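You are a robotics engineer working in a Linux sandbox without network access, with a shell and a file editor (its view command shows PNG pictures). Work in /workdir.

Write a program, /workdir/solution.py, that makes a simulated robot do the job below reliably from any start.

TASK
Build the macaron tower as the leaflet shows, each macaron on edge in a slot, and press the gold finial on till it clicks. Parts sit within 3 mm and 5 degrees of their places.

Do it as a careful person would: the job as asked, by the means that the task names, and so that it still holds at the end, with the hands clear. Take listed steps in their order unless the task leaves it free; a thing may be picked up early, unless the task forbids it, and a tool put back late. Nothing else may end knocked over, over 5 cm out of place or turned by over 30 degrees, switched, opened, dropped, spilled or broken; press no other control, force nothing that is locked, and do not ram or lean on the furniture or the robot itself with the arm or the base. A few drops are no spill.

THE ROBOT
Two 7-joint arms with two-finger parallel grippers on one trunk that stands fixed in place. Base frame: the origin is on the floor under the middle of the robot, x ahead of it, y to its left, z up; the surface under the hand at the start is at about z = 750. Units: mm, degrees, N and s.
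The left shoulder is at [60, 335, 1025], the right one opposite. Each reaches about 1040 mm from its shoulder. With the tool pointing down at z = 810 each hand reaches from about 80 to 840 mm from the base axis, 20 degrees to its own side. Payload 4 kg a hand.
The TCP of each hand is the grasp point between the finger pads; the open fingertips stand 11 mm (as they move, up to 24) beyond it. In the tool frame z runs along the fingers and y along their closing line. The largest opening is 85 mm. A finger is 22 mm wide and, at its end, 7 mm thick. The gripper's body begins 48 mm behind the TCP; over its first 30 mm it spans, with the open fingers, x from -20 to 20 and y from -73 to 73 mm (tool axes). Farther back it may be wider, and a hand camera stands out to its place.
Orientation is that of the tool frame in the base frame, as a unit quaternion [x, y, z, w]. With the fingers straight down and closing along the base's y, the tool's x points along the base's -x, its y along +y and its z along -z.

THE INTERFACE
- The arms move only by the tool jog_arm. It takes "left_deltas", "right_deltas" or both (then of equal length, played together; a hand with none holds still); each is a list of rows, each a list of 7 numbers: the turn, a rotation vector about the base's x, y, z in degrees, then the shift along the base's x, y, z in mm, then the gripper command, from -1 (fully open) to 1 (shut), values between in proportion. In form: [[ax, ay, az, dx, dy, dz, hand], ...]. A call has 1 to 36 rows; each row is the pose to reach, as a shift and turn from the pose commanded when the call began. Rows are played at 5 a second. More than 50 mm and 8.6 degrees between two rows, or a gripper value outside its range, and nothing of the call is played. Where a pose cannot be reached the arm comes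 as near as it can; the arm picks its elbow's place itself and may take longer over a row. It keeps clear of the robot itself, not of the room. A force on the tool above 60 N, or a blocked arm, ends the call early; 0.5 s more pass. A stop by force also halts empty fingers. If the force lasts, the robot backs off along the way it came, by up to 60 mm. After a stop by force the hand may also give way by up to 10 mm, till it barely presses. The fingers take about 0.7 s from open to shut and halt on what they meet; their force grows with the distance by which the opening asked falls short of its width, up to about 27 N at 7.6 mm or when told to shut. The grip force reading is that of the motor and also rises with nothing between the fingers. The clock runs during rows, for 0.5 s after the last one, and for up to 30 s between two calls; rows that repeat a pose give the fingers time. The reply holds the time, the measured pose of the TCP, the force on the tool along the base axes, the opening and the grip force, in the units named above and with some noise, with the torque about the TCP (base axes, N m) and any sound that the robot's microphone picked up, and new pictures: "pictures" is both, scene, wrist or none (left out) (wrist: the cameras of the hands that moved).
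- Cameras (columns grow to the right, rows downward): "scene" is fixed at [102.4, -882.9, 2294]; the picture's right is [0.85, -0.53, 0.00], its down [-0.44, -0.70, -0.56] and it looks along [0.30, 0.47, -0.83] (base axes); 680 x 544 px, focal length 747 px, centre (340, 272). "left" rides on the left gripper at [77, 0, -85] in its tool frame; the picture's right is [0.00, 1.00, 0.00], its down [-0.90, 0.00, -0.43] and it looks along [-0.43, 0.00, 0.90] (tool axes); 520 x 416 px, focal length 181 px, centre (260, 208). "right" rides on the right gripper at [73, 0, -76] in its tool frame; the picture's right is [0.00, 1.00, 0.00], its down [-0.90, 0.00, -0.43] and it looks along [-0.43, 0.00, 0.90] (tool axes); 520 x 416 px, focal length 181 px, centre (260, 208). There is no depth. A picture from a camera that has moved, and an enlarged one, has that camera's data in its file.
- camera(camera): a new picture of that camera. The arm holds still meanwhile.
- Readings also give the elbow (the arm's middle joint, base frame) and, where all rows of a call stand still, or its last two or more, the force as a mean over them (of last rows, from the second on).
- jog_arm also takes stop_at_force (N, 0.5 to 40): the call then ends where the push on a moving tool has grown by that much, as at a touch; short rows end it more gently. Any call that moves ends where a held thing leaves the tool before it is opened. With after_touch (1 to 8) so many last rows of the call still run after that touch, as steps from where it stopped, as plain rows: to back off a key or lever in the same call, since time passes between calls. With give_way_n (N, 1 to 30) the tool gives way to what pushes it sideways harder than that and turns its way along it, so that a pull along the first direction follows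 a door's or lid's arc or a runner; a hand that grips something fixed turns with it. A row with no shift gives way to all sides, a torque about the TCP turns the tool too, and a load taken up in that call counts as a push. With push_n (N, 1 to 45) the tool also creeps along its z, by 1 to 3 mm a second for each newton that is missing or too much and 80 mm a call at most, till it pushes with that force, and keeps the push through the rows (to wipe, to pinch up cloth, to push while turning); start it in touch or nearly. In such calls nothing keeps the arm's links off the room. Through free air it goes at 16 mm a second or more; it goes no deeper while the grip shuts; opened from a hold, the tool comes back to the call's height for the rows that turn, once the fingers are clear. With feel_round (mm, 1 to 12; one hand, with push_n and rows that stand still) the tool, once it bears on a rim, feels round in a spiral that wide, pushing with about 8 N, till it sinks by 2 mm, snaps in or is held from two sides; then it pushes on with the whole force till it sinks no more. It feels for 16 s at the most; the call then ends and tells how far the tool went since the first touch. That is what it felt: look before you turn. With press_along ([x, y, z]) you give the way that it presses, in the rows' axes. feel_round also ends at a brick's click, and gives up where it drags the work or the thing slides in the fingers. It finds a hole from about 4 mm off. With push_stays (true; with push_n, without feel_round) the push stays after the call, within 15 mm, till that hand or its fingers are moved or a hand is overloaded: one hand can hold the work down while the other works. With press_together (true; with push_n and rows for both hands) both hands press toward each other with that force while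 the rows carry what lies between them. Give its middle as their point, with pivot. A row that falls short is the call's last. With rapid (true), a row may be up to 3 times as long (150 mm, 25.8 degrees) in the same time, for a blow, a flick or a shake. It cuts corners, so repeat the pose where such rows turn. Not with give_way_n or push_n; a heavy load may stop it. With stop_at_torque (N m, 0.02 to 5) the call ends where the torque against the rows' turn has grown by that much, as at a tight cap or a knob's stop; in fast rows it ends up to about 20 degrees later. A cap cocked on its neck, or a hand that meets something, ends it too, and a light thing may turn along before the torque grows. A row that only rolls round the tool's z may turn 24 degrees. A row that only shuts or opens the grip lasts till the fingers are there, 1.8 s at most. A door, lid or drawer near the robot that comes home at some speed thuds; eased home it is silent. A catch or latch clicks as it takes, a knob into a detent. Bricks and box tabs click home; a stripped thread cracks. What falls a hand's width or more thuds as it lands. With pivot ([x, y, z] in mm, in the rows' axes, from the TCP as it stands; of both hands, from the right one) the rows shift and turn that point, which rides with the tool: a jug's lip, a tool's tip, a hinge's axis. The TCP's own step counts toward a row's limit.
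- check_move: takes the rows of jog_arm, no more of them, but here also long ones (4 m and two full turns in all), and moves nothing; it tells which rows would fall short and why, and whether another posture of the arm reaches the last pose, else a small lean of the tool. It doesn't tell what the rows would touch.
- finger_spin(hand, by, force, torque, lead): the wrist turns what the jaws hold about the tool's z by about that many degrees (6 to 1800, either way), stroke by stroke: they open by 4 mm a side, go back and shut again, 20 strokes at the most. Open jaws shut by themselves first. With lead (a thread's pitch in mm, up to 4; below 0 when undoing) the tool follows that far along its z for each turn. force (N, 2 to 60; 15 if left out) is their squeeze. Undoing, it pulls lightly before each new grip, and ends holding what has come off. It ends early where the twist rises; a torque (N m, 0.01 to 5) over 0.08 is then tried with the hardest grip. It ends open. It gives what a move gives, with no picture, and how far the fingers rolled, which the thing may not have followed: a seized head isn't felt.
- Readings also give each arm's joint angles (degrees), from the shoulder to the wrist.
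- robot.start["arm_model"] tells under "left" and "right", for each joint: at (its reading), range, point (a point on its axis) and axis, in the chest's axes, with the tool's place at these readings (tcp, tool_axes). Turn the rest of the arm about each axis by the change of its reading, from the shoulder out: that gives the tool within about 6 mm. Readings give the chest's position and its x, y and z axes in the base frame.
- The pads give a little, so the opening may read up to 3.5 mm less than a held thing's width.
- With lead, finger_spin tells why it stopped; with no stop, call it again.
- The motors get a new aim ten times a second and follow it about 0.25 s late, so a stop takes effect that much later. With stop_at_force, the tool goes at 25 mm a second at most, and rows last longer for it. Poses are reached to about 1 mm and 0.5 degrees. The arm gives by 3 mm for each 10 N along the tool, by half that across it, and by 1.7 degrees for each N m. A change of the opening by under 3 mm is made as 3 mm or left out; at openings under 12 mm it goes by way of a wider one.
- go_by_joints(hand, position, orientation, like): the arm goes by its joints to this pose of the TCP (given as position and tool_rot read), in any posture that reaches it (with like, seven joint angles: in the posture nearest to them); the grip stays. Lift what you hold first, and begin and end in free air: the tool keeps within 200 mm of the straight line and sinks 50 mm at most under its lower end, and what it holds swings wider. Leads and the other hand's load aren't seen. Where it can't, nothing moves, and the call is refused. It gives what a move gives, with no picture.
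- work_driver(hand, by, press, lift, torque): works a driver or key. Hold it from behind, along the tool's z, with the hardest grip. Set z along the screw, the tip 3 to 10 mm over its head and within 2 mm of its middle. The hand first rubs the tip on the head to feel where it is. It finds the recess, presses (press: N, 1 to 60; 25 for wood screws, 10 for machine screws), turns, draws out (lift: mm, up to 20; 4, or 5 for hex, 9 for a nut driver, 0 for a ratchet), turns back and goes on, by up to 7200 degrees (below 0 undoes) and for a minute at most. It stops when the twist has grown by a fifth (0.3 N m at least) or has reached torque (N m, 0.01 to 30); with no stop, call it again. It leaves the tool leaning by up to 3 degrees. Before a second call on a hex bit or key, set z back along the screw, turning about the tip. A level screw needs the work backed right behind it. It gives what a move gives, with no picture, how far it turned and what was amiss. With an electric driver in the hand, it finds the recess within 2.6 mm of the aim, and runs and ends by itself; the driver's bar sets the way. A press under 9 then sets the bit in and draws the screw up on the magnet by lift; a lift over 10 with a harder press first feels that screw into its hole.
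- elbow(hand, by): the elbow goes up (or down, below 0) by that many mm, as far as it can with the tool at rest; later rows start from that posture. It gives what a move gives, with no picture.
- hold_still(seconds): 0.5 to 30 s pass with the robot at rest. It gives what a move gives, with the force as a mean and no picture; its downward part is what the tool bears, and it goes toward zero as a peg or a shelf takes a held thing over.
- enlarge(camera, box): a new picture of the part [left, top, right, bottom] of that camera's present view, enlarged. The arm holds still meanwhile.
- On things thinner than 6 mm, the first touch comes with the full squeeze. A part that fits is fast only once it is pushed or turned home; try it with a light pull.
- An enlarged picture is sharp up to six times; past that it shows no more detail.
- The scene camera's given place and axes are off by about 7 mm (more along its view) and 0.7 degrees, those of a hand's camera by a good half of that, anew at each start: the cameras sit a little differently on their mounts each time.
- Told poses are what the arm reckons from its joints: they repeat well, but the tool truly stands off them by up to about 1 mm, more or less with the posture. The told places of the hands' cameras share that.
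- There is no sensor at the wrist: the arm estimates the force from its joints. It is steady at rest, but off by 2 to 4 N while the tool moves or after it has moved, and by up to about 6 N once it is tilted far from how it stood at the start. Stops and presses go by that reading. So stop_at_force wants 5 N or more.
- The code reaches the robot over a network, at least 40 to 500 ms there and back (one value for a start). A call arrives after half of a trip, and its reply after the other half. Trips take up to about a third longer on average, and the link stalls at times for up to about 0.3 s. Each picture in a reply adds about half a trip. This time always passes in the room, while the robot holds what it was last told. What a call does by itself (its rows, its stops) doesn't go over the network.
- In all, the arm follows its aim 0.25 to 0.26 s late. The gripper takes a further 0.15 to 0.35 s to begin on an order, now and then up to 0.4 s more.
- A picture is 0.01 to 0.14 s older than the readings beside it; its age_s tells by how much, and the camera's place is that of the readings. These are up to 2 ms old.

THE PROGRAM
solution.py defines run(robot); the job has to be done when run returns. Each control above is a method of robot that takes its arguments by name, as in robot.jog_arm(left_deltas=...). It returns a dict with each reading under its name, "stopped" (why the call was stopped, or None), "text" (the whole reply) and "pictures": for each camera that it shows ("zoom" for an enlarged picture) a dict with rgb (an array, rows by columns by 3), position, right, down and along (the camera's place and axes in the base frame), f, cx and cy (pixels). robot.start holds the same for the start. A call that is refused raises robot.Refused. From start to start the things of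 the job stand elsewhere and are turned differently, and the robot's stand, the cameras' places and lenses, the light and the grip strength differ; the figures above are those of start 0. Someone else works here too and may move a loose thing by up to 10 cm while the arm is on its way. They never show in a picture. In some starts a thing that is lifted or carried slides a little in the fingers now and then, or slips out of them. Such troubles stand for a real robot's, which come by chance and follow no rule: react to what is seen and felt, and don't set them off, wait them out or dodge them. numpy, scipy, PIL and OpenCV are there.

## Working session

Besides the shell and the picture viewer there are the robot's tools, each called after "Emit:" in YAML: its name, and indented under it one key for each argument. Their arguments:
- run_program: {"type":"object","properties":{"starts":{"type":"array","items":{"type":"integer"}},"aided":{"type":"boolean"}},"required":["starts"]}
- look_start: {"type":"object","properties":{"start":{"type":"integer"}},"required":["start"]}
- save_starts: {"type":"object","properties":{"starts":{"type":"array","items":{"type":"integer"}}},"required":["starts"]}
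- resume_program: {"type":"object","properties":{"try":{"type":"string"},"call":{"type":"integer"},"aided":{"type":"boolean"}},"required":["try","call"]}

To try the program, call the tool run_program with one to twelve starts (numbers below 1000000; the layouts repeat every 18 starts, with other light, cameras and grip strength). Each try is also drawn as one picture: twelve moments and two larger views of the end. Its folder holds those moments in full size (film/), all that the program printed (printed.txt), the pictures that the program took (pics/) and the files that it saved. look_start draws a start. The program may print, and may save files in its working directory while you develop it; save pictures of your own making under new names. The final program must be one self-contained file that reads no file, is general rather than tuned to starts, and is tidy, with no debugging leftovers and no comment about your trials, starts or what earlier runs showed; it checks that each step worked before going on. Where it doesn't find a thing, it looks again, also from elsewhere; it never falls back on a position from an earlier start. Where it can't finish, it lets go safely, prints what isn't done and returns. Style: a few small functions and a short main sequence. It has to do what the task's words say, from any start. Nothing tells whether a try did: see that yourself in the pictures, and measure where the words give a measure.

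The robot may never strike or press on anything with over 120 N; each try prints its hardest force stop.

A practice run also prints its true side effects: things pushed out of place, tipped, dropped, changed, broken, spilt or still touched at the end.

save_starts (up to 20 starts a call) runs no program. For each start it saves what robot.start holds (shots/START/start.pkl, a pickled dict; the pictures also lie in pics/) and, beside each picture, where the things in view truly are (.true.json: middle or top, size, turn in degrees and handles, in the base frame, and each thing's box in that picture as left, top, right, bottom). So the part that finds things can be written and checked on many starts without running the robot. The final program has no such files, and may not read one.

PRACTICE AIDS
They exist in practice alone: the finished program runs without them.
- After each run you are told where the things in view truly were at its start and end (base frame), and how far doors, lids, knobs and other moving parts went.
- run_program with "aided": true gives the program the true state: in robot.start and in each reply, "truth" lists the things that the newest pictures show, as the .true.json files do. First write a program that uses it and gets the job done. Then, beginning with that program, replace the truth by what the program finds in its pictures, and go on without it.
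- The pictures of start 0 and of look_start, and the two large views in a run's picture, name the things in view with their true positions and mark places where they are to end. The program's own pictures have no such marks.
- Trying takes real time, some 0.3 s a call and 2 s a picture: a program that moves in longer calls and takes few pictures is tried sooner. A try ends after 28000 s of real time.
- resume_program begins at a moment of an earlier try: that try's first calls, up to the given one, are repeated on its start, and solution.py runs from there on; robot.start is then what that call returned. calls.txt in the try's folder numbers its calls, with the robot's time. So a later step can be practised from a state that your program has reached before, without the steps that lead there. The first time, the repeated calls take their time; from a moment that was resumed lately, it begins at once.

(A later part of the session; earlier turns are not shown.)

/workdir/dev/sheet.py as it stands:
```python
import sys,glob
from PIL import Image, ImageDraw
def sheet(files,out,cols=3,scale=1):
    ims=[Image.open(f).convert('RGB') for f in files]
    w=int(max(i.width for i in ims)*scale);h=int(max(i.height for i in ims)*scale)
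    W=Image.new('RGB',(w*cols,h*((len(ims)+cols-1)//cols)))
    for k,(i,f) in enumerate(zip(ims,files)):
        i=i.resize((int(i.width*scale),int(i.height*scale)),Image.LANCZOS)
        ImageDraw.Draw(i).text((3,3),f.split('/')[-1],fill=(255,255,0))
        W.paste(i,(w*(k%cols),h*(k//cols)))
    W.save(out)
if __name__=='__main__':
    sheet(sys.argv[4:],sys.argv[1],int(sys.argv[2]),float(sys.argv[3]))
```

View /workdir/tmp/a.png

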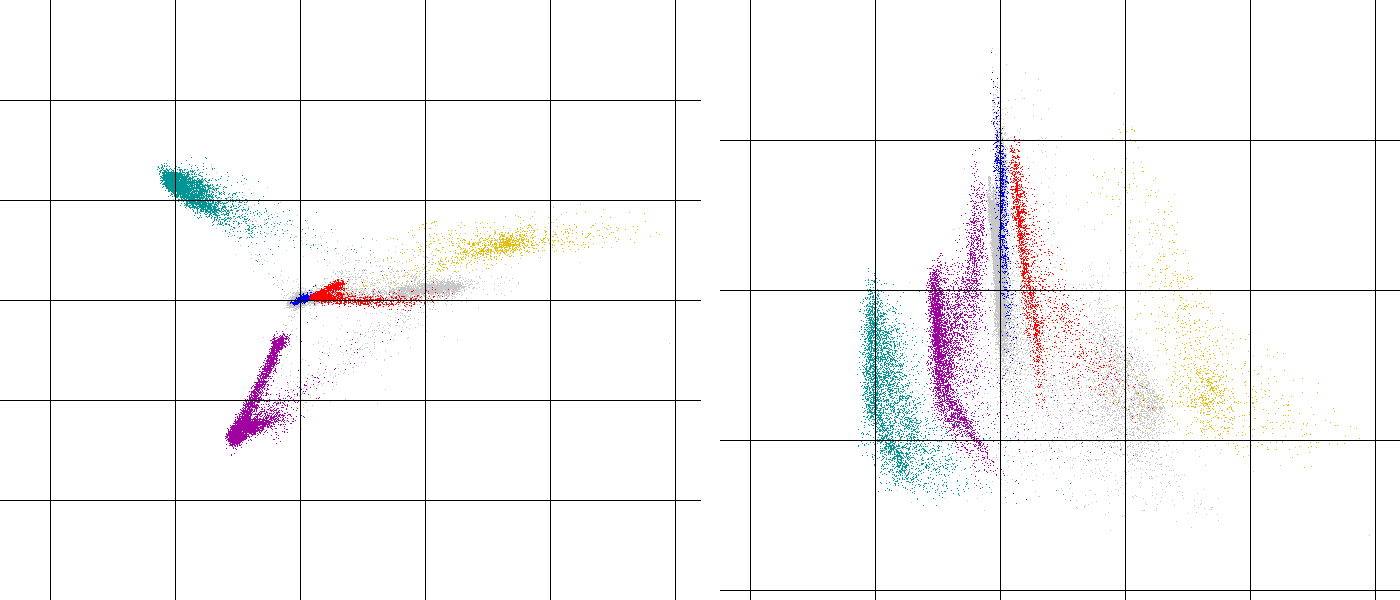

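```bash
mkdir -p /workdir/src; cd /workdir; cat > solution.py <<'E'
import numpy as np, pickle, time
from scipy.spatial.transform import Rotation as Rot
DOWN=np.diag([-1.,1,-1]); UP=np.array([0,0,1.])
def unit(v): return v/(np.linalg.norm(v,axis=-1,keepdims=True)+1e-9)
def dot(a,b): return (a*b).sum(-1)
def twist(a,b,axis): return np.degrees(np.arctan2(dot(np.cross(a,b),axis),dot(a,b)))
def joints(p,R,sg,sw=25):
    m=np.array([1,sg,1.]); p=p*m; R=R*m[:,None]*m; z=R[...,2]
    S=np.array([60,335,1025.]); w=p-310*z-S; d=np.linalg.norm(w,axis=-1,keepdims=True); w=w/d
    a,b=421,314; c=np.clip((a*a+d*d-b*b)/(2*a*d),-.999,.999)
    out=unit(np.cross(UP,w)); up=np.cross(w,out); s=np.radians(sw)
    u=c*w+np.sqrt(1-c*c)*(np.cos(s)*up+np.sin(s)*out); f=unit(d*w-a*u)
    n2,n4,n6=unit(np.cross(UP,u)),unit(np.cross(u,f)),unit(np.cross(f,z))
    return np.stack([twist(n2,np.array([0,1.,0]),UP),twist(UP,u,n2),twist(n2,n4,u),twist(u,f,n4),twist(n4,n6,f),twist(f,z,n6),twist(n6,-R[...,1],z)],-1)
def ori(yaw,lean=0): return Rot.from_euler('ZY',[yaw,lean],degrees=True).as_matrix()@DOWN
def swivel(r,side):
    sg=1 if side=='left' else -1; m=np.array([1,sg,1.])
    p=np.array(r[side+'_position'])*m; z=Rot.from_quat(r[side+'_tool_rot']).as_matrix()[:,2]*m
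    S=np.array([60,335,1025.]); w=unit(p-310*z-S); out=unit(np.cross(UP,w)); up=np.cross(w,out); e=np.array(r[side+'_elbow'])*m-S
    return np.degrees(np.arctan2(e@out,e@up))
def split(R):
    z=R[:,2]; ax=np.cross(-UP,z); v=unit(ax)*np.arctan2(np.linalg.norm(ax),-z[2])
    Y=Rot.from_rotvec(-v).as_matrix()@R@DOWN
    return np.array([v[0],v[1],np.arctan2(Y[1,0],Y[0,0])])
def join(a): return (Rot.from_rotvec(a*[1,1,0])*Rot.from_rotvec(a*[0,0,1])).as_matrix()@DOWN
def run(robot):
    np.set_printoptions(suppress=True,precision=1,linewidth=200)
    f=open('log.txt','w'); rng=np.random.default_rng(int(robot.start['left_position'][0]))
    def pose(r,s): return np.array(r[s+'_position']),Rot.from_quat(r[s+'_tool_rot']).as_matrix()
    def rep(tag,r,s,p,R,t0):
        sg=1 if s=='left' else -1; pm,Rm=pose(r,s); sw=swivel(r,s)
        print(tag,s[0],p,'dt',round(r['t']-t0,1),'err',pm-p,np.degrees(Rot.from_matrix(Rm@R.T).as_rotvec()),'sw',round(sw),'q',np.round(r[s+'_joint angles']).astype(int),'pred',np.round(joints(p,R,sg)).astype(int),'F',r[s+'_wrist_force'],r['stopped'],file=f,flush=True)
    def jog(r,s,p0,R0,p,R,hold=1):
        sg=1 if s=='left' else -1; a0,a1=split(R0),split(R); best=None
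        for k in(-1,0,1):
            b=a1+[0,0,2*np.pi*k]; n=int(max(2,np.linalg.norm(p-p0)/40+1,np.degrees(np.linalg.norm(b-a0))/7.5+1)); t=np.arange(1,n+1)[:,None]/n
            P=p0+t*(p-p0); Rs=join(a0+t*(b-a0)); c=abs(joints(P,Rs,sg)[:,6]).max()+n*.1
            if best is None or c<best[0]: best=c,P,Rs
        _,P,Rs=best; P=np.r_[P,P[-1:].repeat(hold,0)]; Rs=np.r_[Rs,Rs[-1:].repeat(hold,0)]
        for i in range(0,len(P),36):
            rows=np.c_[np.degrees(Rot.from_matrix(Rs[i:i+36]@R0.T).as_rotvec()),P[i:i+36]-p0,-np.ones(len(P[i:i+36]))]
            r=robot.jog_arm(**{s+'_deltas':rows.tolist()}); p0,R0=P[i:i+36][-1],Rs[i:i+36][-1]
        return r
    r=robot.start
    for s,sg in(('left',1),('right',-1)):
        p,R=np.array([380,sg*500,1080.]),ori(180); t0=r['t']; print('start sw',swivel(r,s),joints(*pose(r,s),sg,swivel(r,s)),r[s+'_joint angles'],file=f)
        r=robot.go_by_joints(hand=s,position=p.tolist(),orientation=Rot.from_matrix(R).as_quat().tolist(),like=joints(p,R,sg).tolist()); rep('J',r,s,p,R,t0)
    for s,sg in(('left',1),('right',-1)):
        p0,R0=np.array([380,sg*500,1080.]),ori(180)
        for k in range(9):
            while True:
                p=np.array([rng.uniform(420,820),sg*rng.uniform(-150,450),rng.uniform(940,1020)]); R=ori(rng.uniform(0,360),rng.uniform(-20,45)); q=joints(p,R,sg)
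                if 28<q[3]<125 and 30<q[5]<105 and abs(q[6])<145 and abs(q[4])<120 and R[0,2]>-.2: break
            if k==8: p,R=np.array([380,sg*500,1080.]),ori(180)
            t0=r['t']
            try:
                if k in(4,5): r=robot.go_by_joints(hand=s,position=p.tolist(),orientation=Rot.from_matrix(R).as_quat().tolist(),like=q.tolist()); rep('J',r,s,p,R,t0)
                else: r=jog(r,s,p0,R0,p,R); rep('C',r,s,p,R,t0)
                if k%3==0:
                    t0=r['t']; r=robot.hold_still(seconds=.5); rep(' h',r,s,p,R,t0)
                    t0=r['t']; r=jog(r,s,p,R,p-30*UP,R); p=p-30*UP; rep(' d',r,s,p,R,t0)
            except robot.Refused as e: print('refused',e,file=f); p,R=pose(r,s)
            p0,R0=p,R
E
```

```text
(no output)
```

Emit:
run_program:
  starts: [7,4]
  aided: true

```text
start 7: the program ran to its end; ended at 105 s after 32 calls; force stops 0; side effects: none; picture: runs/008_start7/film.png
truly, at the start (base frame, mm): tower base middle [612.0, -49.0, 773.0], turned -89.0 degrees; tower column middle [528.0, 335.0, 776.0], turned -113.0 degrees; large tier middle [801.0, 275.0, 768.0], turned -24.0 degrees; tower column middle [698.0, -550.0, 776.0], turned 13.0 degrees; small tier middle [828.0, -391.0, 768.0], turned -135.0 degrees; purple macaron middle [532.0, 230.0, 780.0], turned -10.0 degrees; purple macaron middle [452.0, -297.0, 780.0], turned 34.0 degrees; purple macaron middle [584.0, 103.0, 780.0], turned -10.0 degrees; purple macaron middle [480.0, -208.0, 780.0], turned 34.0 degrees; purple macaron middle [512.0, 116.0, 780.0], turned -10.0 degrees; teal macaron middle [513.0, -256.0, 780.0], turned 34.0 degrees; teal macaron middle [522.0, 173.0, 780.0], turned -10.0 degrees; teal macaron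 middle [605.0, 217.0, 780.0], turned -10.0 degrees; teal macaron middle [484.0, -345.0, 780.0], turned 34.0 degrees; white macaron middle [419.0, -249.0, 780.0], turned 34.0 degrees; white macaron middle [595.0, 160.0, 780.0], turned -10.0 degrees
truly, at the end (base frame, mm): tower base middle [612.0, -49.0, 773.0], turned -89.0 degrees; tower column middle [528.0, 335.0, 776.0], turned -113.0 degrees; large tier middle [801.0, 275.0, 768.0], turned -24.0 degrees; tower column middle [698.0, -550.0, 776.0], turned 13.0 degrees; small tier middle [828.0, -391.0, 768.0], turned -135.0 degrees; purple macaron middle [532.0, 230.0, 780.0], turned -10.0 degrees; purple macaron middle [452.0, -297.0, 780.0], turned 34.0 degrees; purple macaron middle [584.0, 103.0, 780.0], turned -10.0 degrees; purple macaron middle [480.0, -208.0, 780.0], turned 34.0 degrees; purple macaron middle [512.0, 116.0, 780.0], turned -10.0 degrees; teal macaron middle [513.0, -256.0, 780.0], turned 34.0 degrees; teal macaron middle [522.0, 173.0, 780.0], turned -10.0 degrees; teal macaron middle [605.0, 217.0, 780.0], turned -10.0 degrees; teal macaron middle [484.0, -345.0, 780.0], turned 34.0 degrees; white macaron middle [419.0, -249.0, 780.0], turned 34.0 degrees; white macaron middle [595.0, 160.0, 780.0], turned -10.0 degrees

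start 4: the program ran to its end; ended at 111 s after 32 calls; force stops 0; side effects: none; picture: runs/008_start4/film.png
truly, at the start (base frame, mm): tower base middle [574.0, -3.0, 773.0], turned -100.0 degrees; tower column middle [739.0, 282.0, 776.0], turned -176.0 degrees; large tier middle [815.0, 93.0, 768.0], turned -79.0 degrees; tower column middle [676.0, -419.0, 776.0], turned 96.0 degrees; small tier middle [798.0, -327.0, 768.0], turned -75.0 degrees; purple macaron middle [594.0, 298.0, 780.0], turned -7.0 degrees; purple macaron middle [566.0, -221.0, 780.0], turned -2.0 degrees; purple macaron middle [653.0, 174.0, 780.0], turned -7.0 degrees; purple macaron middle [642.0, -165.0, 780.0], turned -2.0 degrees; purple macaron middle [580.0, 183.0, 780.0], turned -7.0 degrees; teal macaron middle [640.0, -223.0, 780.0], turned -2.0 degrees; teal macaron middle [587.0, 241.0, 780.0], turned -7.0 degrees; teal macaron middle [668.0, 289.0, 780.0], turned -7.0 degrees; teal macaron middle [564.0, -278.0, 780.0], turned -2.0 degrees; white macaron middle [568.0, -163.0, 780.0], turned -2.0 degrees; white macaron middle [660.0, 231.0, 780.0], turned -7.0 degrees
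truly, at the end (base frame, mm): tower base middle [574.0, -3.0, 773.0], turned -100.0 degrees; tower column middle [739.0, 282.0, 776.0], turned -176.0 degrees; large tier middle [815.0, 93.0, 768.0], turned -79.0 degrees; tower column middle [676.0, -419.0, 776.0], turned 96.0 degrees; small tier middle [798.0, -327.0, 768.0], turned -75.0 degrees; purple macaron middle [594.0, 298.0, 780.0], turned -7.0 degrees; purple macaron middle [566.0, -221.0, 780.0], turned -2.0 degrees; purple macaron middle [653.0, 174.0, 780.0], turned -7.0 degrees; purple macaron middle [642.0, -165.0, 780.0], turned -2.0 degrees; purple macaron middle [580.0, 183.0, 780.0], turned -7.0 degrees; teal macaron middle [640.0, -223.0, 780.0], turned -2.0 degrees; teal macaron middle [587.0, 241.0, 780.0], turned -7.0 degrees; teal macaron middle [668.0, 289.0, 780.0], turned -7.0 degrees; teal macaron middle [564.0, -278.0, 780.0], turned -2.0 degrees; white macaron middle [568.0, -163.0, 780.0], turned -2.0 degrees; white macaron middle [660.0, 231.0, 780.0], turned -7.0 degrees
```

```bash
cd /workdir; cat runs/008_start7/log.txt; grep -v '^ ' runs/008_start4/log.txt
```

```text
start sw 15.883727022333106 [ 18.4  35.  -23.4  53.2  13.2  94.  142.9] [18.6, 35.0, -21.8, 53.3, 12.3, 93.5, 144.0]
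J l [ 380.  500. 1080.] dt 7.6 err [  9.9 -20.9   7.2] [ 3.   0.5 -3.3] sw 23 q [-77  18 -72  91  20  84   7] pred [-85  18 -77  93  17  83   7] F [20.0, -34.3, 5.9] None
start sw -21.926060514042394 [  24.9   24.1   48.7   90.   -18.6   74.2 -153.6] [26.3, 23.0, 50.9, 91.2, -18.3, 74.5, -152.7]
J r [ 380. -500. 1080.] dt 9.7 err [-0.3 -0.2  0.5] [-0.1  0.2 -0.2] sw 24 q [-81  19 -71  91  18  84   8] pred [-85  18 -77  93  17  83   7] F [1.2, -0.4, 1.7] None
C l [427.3 111.5 996.3] dt 2.6 err [-32.6 264.7  60.4] [24.6 30.3 49. ] sw 27 q [-80  20 -81  99   9  75  24] pred [-46  24 -63 119 -34  36  94] F [0.0, 2.0, -1.6] stopped in row 6 (left hand): the arm was blocked (upper arm on something outside); the commanded pose is now the measured one
 h l [427.3 111.5 996.3] dt 1.2 err [-32.5 264.7  60.4] [24.6 30.3 49. ] sw 28 q [-80  21 -81  99   9  75  24] pred [-46  24 -63 119 -34  36  94] F [0.1, 2.0, -1.6] None
 d l [427.3 111.5 966.3] dt 1.3 err [-32.6 264.6  60.4] [24.6 30.3 49. ] sw 28 q [-78  22 -79 104  10  70  23] pred [-41  27 -57 122 -38  32 101] F [2.1, 1.8, -0.7] None
C l [547.6 -63.3 994.2] dt 2.7 err [-32.4 264.1  59.8] [ 20.7 -20.9  55.2] sw 36 q [-14  32 -66  84  45  85  26] pred [ 23  53 -29  38   7  94  93] F [0.0, 0.7, -2.2] None
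C l [663.1 130.5 964.7] dt 4.8 err [-32.5 264.8  60.1] [-10.5  30.4  53.7] sw 29 q [-20  45 -36  51  25  93 -58] pred [ -2  36 -41  88  52  45 -57] F [0.5, 1.3, -1.3] None
C l [ 539.2   31.7 1004.4] dt 5.5 err [-32.7 264.4  60.3] [-12.4 -32.3  52.3] sw 17 q [-68  13 -92 113  45  44  68] pred [ 16  40 -36  63  24  82 121] F [-0.3, 1.1, -2.1] None
 h l [ 539.2   31.7 1004.4] dt 1.1 err [-32.6 264.4  60.3] [-12.5 -32.2  52.3] sw 17 q [-68  13 -92 113  45  44  67] pred [ 16  40 -36  63  24  82 121] F [-0.3, 1.2, -2.2] None
 d l [539.2  31.7 974.4] dt 1.3 err [-33.1 264.1  60.1] [-12.4 -32.3  52.3] sw 16 q [-59  13 -82 117  49  39  62] pred [ 15  41 -36  67  25  78 120] F [0.9, 0.3, -1.0] None
J l [ 437.   445.9 1006.5] dt 9.9 err [-0.  -0.1  0.1] [-0.   0.1  0. ] sw 23 q [ -47   20  -70  117   59   70 -117] pred [ -50   20  -77  118   59   73 -120] F [-0.4, 1.5, -1.6] None
J l [591.7  75.9 998.3] dt 3.7 err [ 0.6  0.  -0.1] [-0.1  0.2  0. ] sw 27 q [ 15  38 -41  77  53  73 -92] pred [ 16  37 -40  78  52  73 -92] F [0.1, 0.8, -1.2] None
C l [449.1 146.  942.5] dt 1.8 err [ 0.1  0.3 -0.1] [ 0.3  0.1 -0.1] sw 23 q [   0   29  -44   99   31   64 -108] pred [  -2   29  -50  100   33   66 -111] F [0.3, 0.8, -0.6] None
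 h l [449.1 146.  942.5] dt 1.2 err [ 0.4  0.1 -0.2] [ 0.3  0.1 -0.3] sw 23 q [   0   29  -44   99   31   64 -108] pred [  -2   29  -50  100   33   66 -111] F [0.2, 0.6, -0.6] None
 d l [449.1 146.  912.5] dt 1.3 err [ 0.   0.1 -0.6] [ 0.3  0.1 -0.3] sw 23 q [   2   31  -42  102   33   60 -110] pred [  -1   31  -48  102   35   61 -113] F [1.3, 0.1, -3.7] None
C l [503.5 423.5 997. ] dt 2.7 err [0.3 0.3 0.5] [-0.  -0.1  0. ] sw 13 q [  -7   32  -21   83   36   86 -131] pred [ -17   35  -41   83   45   93 -139] F [1.1, 0.6, -2.7] None
C l [ 380.  500. 1080.] dt 4.1 err [ -0.9 -21.6  -4.9] [-0.5 -0.2  0. ] sw 10 q [-65  10 -47  94   7  80  18] pred [-85  18 -77  93  17  83   7] F [-6.4, -33.0, -12.7] None
C r [ 636.  -307.  1014.2] dt 3.8 err [-0.5 -0.9  0.2] [-0.4  0.1 -0.3] sw 64 q [-46  56 -80  72  32  71  50] pred [-33  38 -38  73  -8  66  77] F [-1.6, 2.0, 1.7] None
 h r [ 636.  -307.  1014.2] dt 1.2 err [-0.5 -0.8  0. ] [-0.4  0.1 -0.3] sw 64 q [-46  56 -80  72  32  71  50] pred [-33  38 -38  73  -8  66  77] F [-1.5, 1.9, 1.7] None
 d r [ 636.  -307.   984.2] dt 1.3 err [-0.6 -0.6  0. ] [-0.4  0.1 -0.3] sw 63 q [-46  58 -78  75  33  67  50] pred [-34  40 -37  76  -8  62  78] F [0.6, 1.2, 1.4] None
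C r [525.3 -32.3 942. ] dt 3.8 err [ 0.2 -0.  -0.5] [ 0.  -0.3 -0.3] sw 65 q [  0  61 -77  65  48  90  84] pred [ 12  45 -34  65  13  79 105] F [0.6, 1.1, 0.4] None
C r [ 637.1 -358.1  975.3] dt 6.3 err [-0.   0.1 -0.2] [ 0.2  0.  -0.1] sw 19 q [-12  37 -29  74  32  69 -74] pred [-17  38 -38  74  38  72 -78] F [0.9, 0.3, 0.3] None
C r [ 554.6 -124.5 1011.2] dt 4.5 err [0.  0.2 0.3] [-0.3  0.1 -0.3] sw 54 q [-31  46 -78  87  33  60  29] pred [-20  30 -47  88   1  54  54] F [-0.1, 1.4, 1.0] None
 h r [ 554.6 -124.5 1011.2] dt 1.1 err [0.1 0.1 0.4] [-0.3  0.1 -0.4] sw 54 q [-31  46 -78  87  33  60  29] pred [-20  30 -47  88   1  54  54] F [-0.1, 1.4, 1.0] None
 d r [ 554.6 -124.5  981.2] dt 1.3 err [ 0.4  0.2 -0.2] [-0.4  0.2 -0.3] sw 53 q [-30  48 -76  90  35  56  28] pred [-19  32 -46  92   1  49  55] F [-1.4, 1.6, 1.6] None
J r [487.9 107.4 994.7] dt 3.5 err [0.6 0.5 0.6] [ 0.1 -0.1 -0.2] sw 25 q [ 28  44 -33  58  17  77  37] pred [ 28  43 -34  58  17  78  36] F [1.1, 0.0, -0.8] None
J r [ 583.8  -98.5 1001.7] dt 3.2 err [-0.2  0.1 -0.5] [ 0.2 -0.1  0. ] sw 26 q [-18  29 -53 100  31  31 -10] pred [-18  27 -53 101  30  31 -10] F [1.1, 2.5, 2.1] None
C r [ 519.1 -394.8  950.9] dt 2.5 err [ 0.1 -0.5 -1.2] [ 0.2  0.2 -0.2] sw 58 q [-64  53 -79  93  32  66  58] pred [-52  33 -45  95  -1  58  86] F [0.2, 2.0, 0.7] None
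 h r [ 519.1 -394.8  950.9] dt 1.2 err [ 0.3 -0.1 -1.1] [ 0.1  0.1 -0.2] sw 58 q [-64  53 -79  93  32  66  57] pred [-52  33 -45  95  -1  58  86] F [0.2, 2.1, 0.7] None
 d r [ 519.1 -394.8  920.9] dt 1.3 err [ 0.2  0.8 -0.5] [ 0.1  0.1 -0.2] sw 58 q [-63  54 -77  95  34  62  57] pred [-51  35 -43  97  -1  54  87] F [-0.6, 1.3, 1.5] None
C r [ 420.5  -44.4 1016.8] dt 2.9 err [ 0.2 -0.3 -0.2] [0.1 0.2 0.1] sw 47 q [  2  40 -72  82  41  87  50] pred [ 11  29 -48  83  24  79  62] F [0.2, 0.2, 0.8] None
C r [ 380. -500. 1080.] dt 4.4 err [-0.1 -0.4 -0.1] [ 0.3 -0.  -0.1] sw 18 q [-76  15 -61  91  13  82  14] pred [-85  18 -77  93  17  83   7] F [3.0, 1.0, 1.0] None
start sw 28.965180466110514 [ -9.7  32.3 -50.4  79.7  24.8  79.4 139.2] [-9.2, 33.1, -48.8, 78.9, 24.7, 78.9, 140.4]
J l [ 380.  500. 1080.] dt 7.5 err [ 0.7 -0.1  0.3] [ 0.2 -0.  -0.1] sw 24 q [-81  19 -71  91  18  83   9] pred [-85  18 -77  93  17  83   7] F [-0.1, 0.2, 1.8] None
start sw 32.66749899452464 [-28.1  29.1 -64.1  87.1  26.4  80.2 142.2] [-26.9, 30.1, -61.8, 85.9, 26.7, 79.9, 143.5]
J r [ 380. -500. 1080.] dt 7.8 err [-0.1  0.3 -0.3] [-0.2 -0.2 -0.1] sw 24 q [-81  18 -71  91  18  83   9] pred [-85  18 -77  93  17  83   7] F [-0.1, 0.2, 0.3] None
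C l [483.6 -48.  972.6] dt 4.7 err [0.4 1.1 0.1] [-0. -0.  0.] sw 31 q [ 27  41 -45  77  48  76 -96] pred [ 30  38 -39  77  43  73 -93] F [-0.2, -0.4, 0.7] None
C l [467.8 332.3 973.8] dt 3.8 err [  1.5 -47.6  -2.2] [ 1.  -0.9  8.7] sw 45 q [-49  37 -82 105  39  64   3] pred [-50  24 -61 104  16  58  39] F [0.8, -1.1, -0.2] stopped in row 11 (left hand): the arm was blocked (upper arm on something outside); the commanded pose is now the measured one
C l [497.6 201.9 999.5] dt 4.0 err [  1.  -47.7  -2.5] [-0.5 -0.7  8.8] sw 77 q [-18  61 -94  75  51 100  90] pred [-10  34 -41  77  14  85 132] F [1.7, 0.2, 0.0] None
C l [485.4 441.3 955.9] dt 2.5 err [   8.7 -229.1   27.6] [  9.   -7.6 -36.2] sw 75 q [-33  60 -95  86  48  90  76] pred [-52  36 -41  87   1  73 111] F [1.3, 0.0, 1.5] stopped in row 5 (left hand): the arm was blocked (upper arm on something outside); the commanded pose is now the measured one
J l [667.4 191.2 977.9] dt 3.8 err [0.6 0.5 0.6] [ 0.1  0.1 -0.2] sw 26 q [-16  43 -35  69   1  61  60] pred [-16  42 -36  70   1  60  59] F [-0.4, 0.5, -1.3] None
J l [500.2 102.7 951. ] dt 2.7 err [0.1 0.6 0.3] [-0.1 -0.2  0.1] sw 26 q [-14  35 -43  91   1  56  76] pred [-13  34 -43  92   0  56  76] F [1.3, 0.6, 0.9] None
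C l [693.7  -3.4 971.1] dt 4.2 err [-0.6 -0.5 -0.4] [-0.2  0.1 -0.1] sw -5 q [ 37  49   8  50  10  66 -47] pred [ 24  52 -30  48  43  73 -61] F [0.8, -0.6, -1.0] None
C l [430.  223.8 952.4] dt 6.4 err [-0.1  0.  -0.3] [-0.2  0.1 -0.1] sw 22 q [-21  25 -50 104  21  62 141] pred [-24  25 -57 105  23  63 136] F [1.0, -1.0, 1.3] None
C l [ 380.  500. 1080.] dt 5.8 err [-0.2  0.5  0.3] [-0.  -0.1  0.3] sw 2 q [-38   8 -11  92   2  80  26] pred [-85  18 -77  93  17  83   7] F [0.4, -1.0, 1.5] None
C r [ 611.5 -162.   979.6] dt 4.0 err [-0.1  1.7 -0.1] [ 0.3  0.  -0.1] sw 74 q [-32  67 -84  68  31  74  65] pred [-19  46 -34  70 -17  71  96] F [-0.1, -0.5, -2.4] None
C r [692.1 -55.5 951. ] dt 5.1 err [0.1 1.2 0.6] [-0.2 -0.1 -0. ] sw 11 q [ 34  49 -13  65  57  67 -99] pred [  27   52  -31   65   70   76 -104] F [-1.6, -2.8, 0.6] None
C r [ 609.4 -190.2 1014.4] dt 3.0 err [-0.5  0.8  1.1] [-0.2 -0.2  0.1] sw 25 q [-10  42 -33  59   4  83 -93] pred [-10  42 -35  60   5  83 -95] F [1.1, -0.8, -0.8] None
C r [ 564.4 -144.3  960.2] dt 2.6 err [-0.1  1.3  0.2] [-0.4 -0.2 -0. ] sw 21 q [  5  34 -34  83  32  65 -72] pred [  1  35 -42  84  36  67 -76] F [-0.5, -1.6, 0.6] None
J r [673.4 144.6 955.8] dt 5.7 err [ 0.5 -0.3  0.3] [ 0.1 -0.  -0. ] sw 27 q [ 22  54 -31  50  17  52  16] pred [ 22  54 -30  50  16  52  16] F [-0.2, -0.7, -1.8] None
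J r [ 544.6 -306.2  969.3] dt 7.9 err [-0.4 -0.3 -0.1] [ 0.1 -0.2 -0.1] sw 23 q [ -36   30  -43   92    7   57 -120] pred [ -37   30  -48   93    9   57 -124] F [0.8, -0.7, -0.2] None
C r [ 687.5 -436.7  995.7] dt 5.4 err [-0.1 -0.4 -0.2] [ 0.3 -0.1 -0.1] sw 73 q [-59  64 -86  76  46  59  29] pred [-45  40 -37  77 -13  49  68] F [-1.2, -1.6, -0.9] None
C r [ 439.3 -109.6  965.5] dt 3.2 err [-0.2  0.3 -0.1] [-0.1 -0.2 -0.1] sw 60 q [-27  49 -88 100  44  68  22] pred [-17  27 -54 102  11  54  52] F [-0.1, -1.0, -1.9] None
C r [ 380. -500. 1080.] dt 3.7 err [-0.6 -0.1  0.4] [ 0.1  0.2 -0.1] sw 41 q [-85  29 -87  91  28  88  -4] pred [-85  18 -77  93  17  83   7] F [-0.5, -0.8, -0.8] None
```

```bash
cd /workdir; ls runs/008_start7/film | head -20; python3 dev/sheet.py tmp/a.png 2 1 shots/7/pics/000_scene.png shots/4/pics/000_scene.png runs/008_start7/film/$(ls runs/008_start7/film | grep png | sed -n 2p) runs/008_start4/film/$(ls runs/008_start4/film | grep png| sed -n 4p); grep -l "blocked" runs/*/printed.txt; grep -h "blocked" runs/007*/printed.txt | cut -c1-330
```

```text
00_0s.png
01_8s.png
02_22s.png
03_30s.png
04_35s.png
05_53s.png
06_58s.png
07_73s.png
08_79s.png
09_85s.png
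10_100s.png
11_105s.png
```

View /workdir/tmp/a.png

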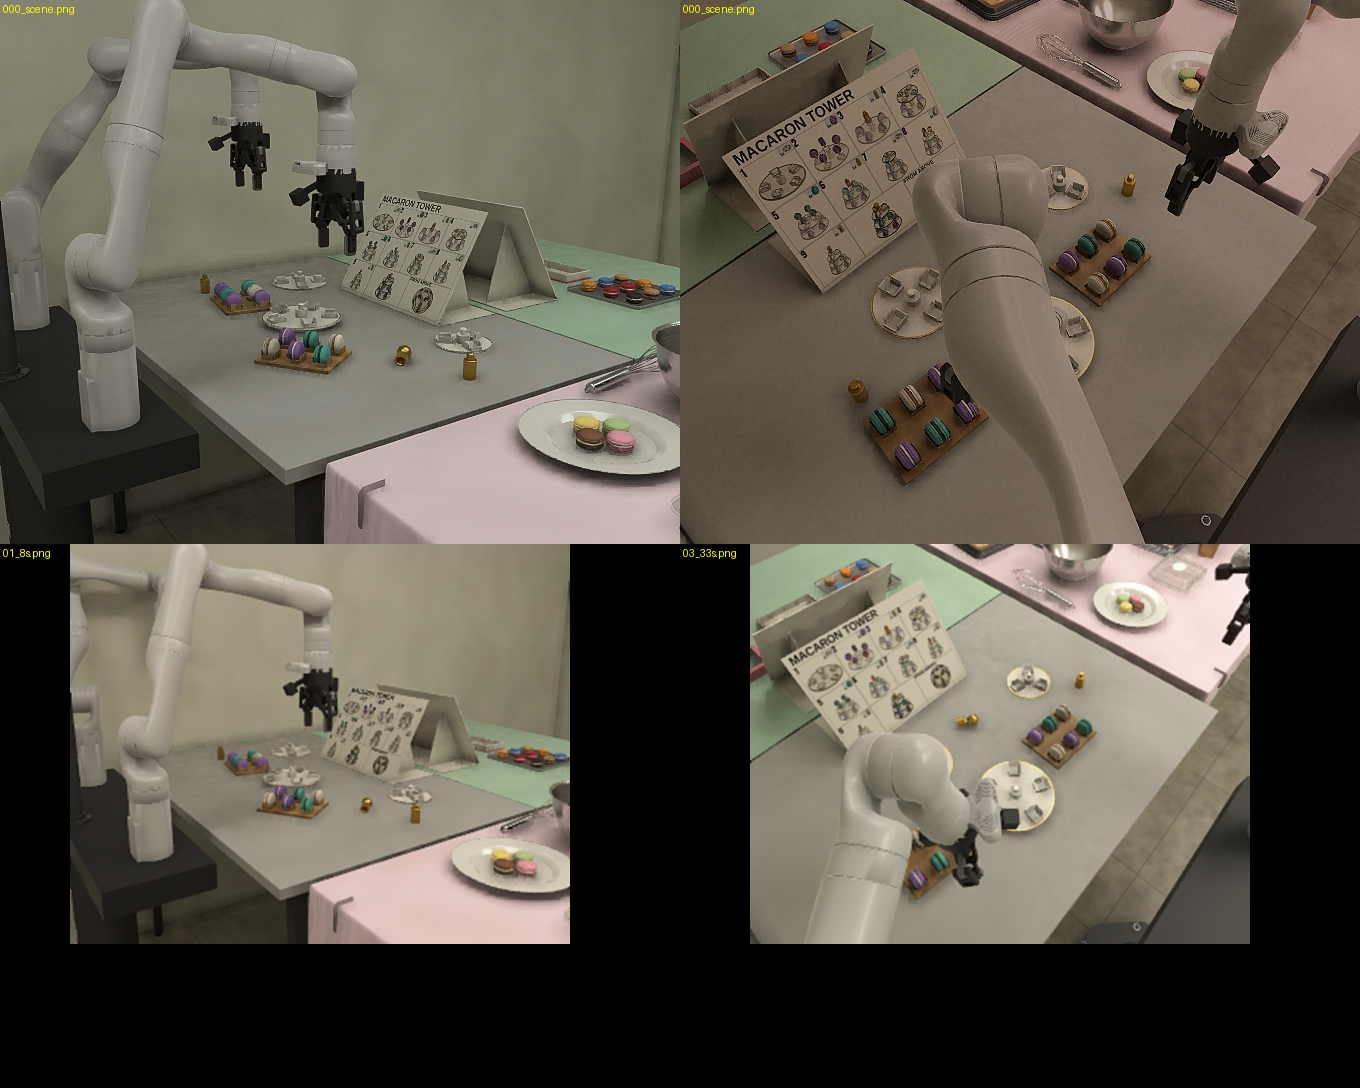

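```bash
cd /workdir; cat > dev/wall.py <<'E'
import numpy as np, pickle, json, glob, cv2
def proj(c,P):
    d=np.asarray(P,float)-c['position']; z=np.maximum(d@c['along'],1)
    return np.stack([c['cx']+c['f']*(d@c['right'])/z,c['cy']+c['f']*(d@c['down'])/z],-1)
ims=[]
for s in range(18):
    st=pickle.load(open(f'shots/{s}/start.pkl','rb'))
    Y,X=np.meshgrid(np.arange(900,50,-3.3),np.arange(1150,150,-3.3))
    c=st['pictures']['left']; uv=proj(c,np.stack([X,Y,0*X+750],-1)).astype(np.float32)
    im=cv2.remap(c['rgb'],uv[...,0],uv[...,1],cv2.INTER_CUBIC)
    im=np.clip((im.astype(float)-40)*1.7,0,255).astype(np.uint8)
    for y in range(400,900,100):
        for x in range(200,1150,100): cv2.circle(im,(int((900-y)/3.3),int((1150-x)/3.3)),1,(255,0,0) if y!=600 else (0,0,255),-1)
    cv2.putText(im,str(s),(3,15),0,.6,(255,255,0),2); ims.append(im)
    print(s,st['left_elbow'],st['left_position'],st['right_elbow'],st['chest position'])
cv2.imwrite('tmp/a.png',np.vstack([np.hstack(ims[i:i+6]) for i in(0,6,12)])[...,::-1])
E
python3 dev/wall.py
```

```text
0 [285.0, 344.0, 1380.0] [524.1, 145.1, 1024.0] [201.8, -504.0, 1381.0] [0.0, 0.1, 1025.0]
1 [222.1, 275.1, 1408.9] [454.7, 68.7, 1052.0] [219.0, -512.0, 1369.0] [0.2, 0.1, 1024.7]
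2 [206.9, 331.8, 1419.1] [441.7, 128.6, 1066.9] [163.9, -363.9, 1431.1] [-0.1, -0.0, 1024.8]
3 [191.1, 306.0, 1424.0] [443.7, 121.6, 1085.3] [236.0, -471.0, 1379.9] [0.0, 0.1, 1024.7]
4 [281.8, 372.9, 1380.2] [515.7, 171.4, 1012.9] [240.2, -431.1, 1391.9] [0.2, -0.0, 1024.9]
5 [221.0, 278.1, 1410.1] [454.1, 74.5, 1043.5] [267.0, -491.9, 1353.9] [0.1, -0.2, 1024.7]
6 [282.8, 344.8, 1382.0] [521.9, 151.2, 1008.5] [253.0, -435.0, 1383.9] [-0.1, -0.0, 1024.7]
7 [289.0, 258.9, 1370.9] [539.1, 70.1, 1081.7] [215.1, -262.0, 1409.9] [-0.0, -0.2, 1024.7]
8 [245.0, 356.9, 1402.2] [507.7, 193.7, 1034.1] [262.0, -421.8, 1382.2] [-0.1, -0.2, 1024.8]
9 [289.1, 298.9, 1376.1] [533.0, 104.1, 1025.9] [243.0, -210.1, 1383.9] [0.1, -0.1, 1024.9]
10 [251.9, 354.1, 1399.1] [511.4, 182.9, 1038.4] [263.0, -421.0, 1381.8] [-0.0, 0.2, 1024.9]
11 [184.0, 317.2, 1426.9] [436.9, 142.5, 1052.0] [185.9, -415.0, 1417.0] [0.0, -0.1, 1025.0]
12 [256.9, 362.1, 1395.0] [508.6, 191.3, 1005.1] [248.9, -460.9, 1378.1] [-0.1, 0.1, 1024.7]
13 [161.1, 337.1, 1433.1] [426.4, 172.3, 1089.4] [177.0, -360.8, 1427.9] [0.0, -0.1, 1024.8]
14 [212.0, 344.9, 1416.9] [495.4, 222.5, 1048.7] [163.2, -370.1, 1431.1] [0.0, -0.0, 1024.7]
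15 [222.1, 279.0, 1409.9] [453.6, 76.8, 1033.6] [243.8, -461.1, 1380.0] [-0.2, 0.0, 1024.7]
16 [178.9, 343.9, 1428.0] [431.9, 158.8, 1094.7] [187.1, -347.3, 1425.1] [-0.1, -0.1, 1024.9]
17 [294.0, 294.0, 1372.9] [535.0, 95.4, 1019.1] [219.1, -212.9, 1397.0] [0.0, 0.0, 1024.7]
```

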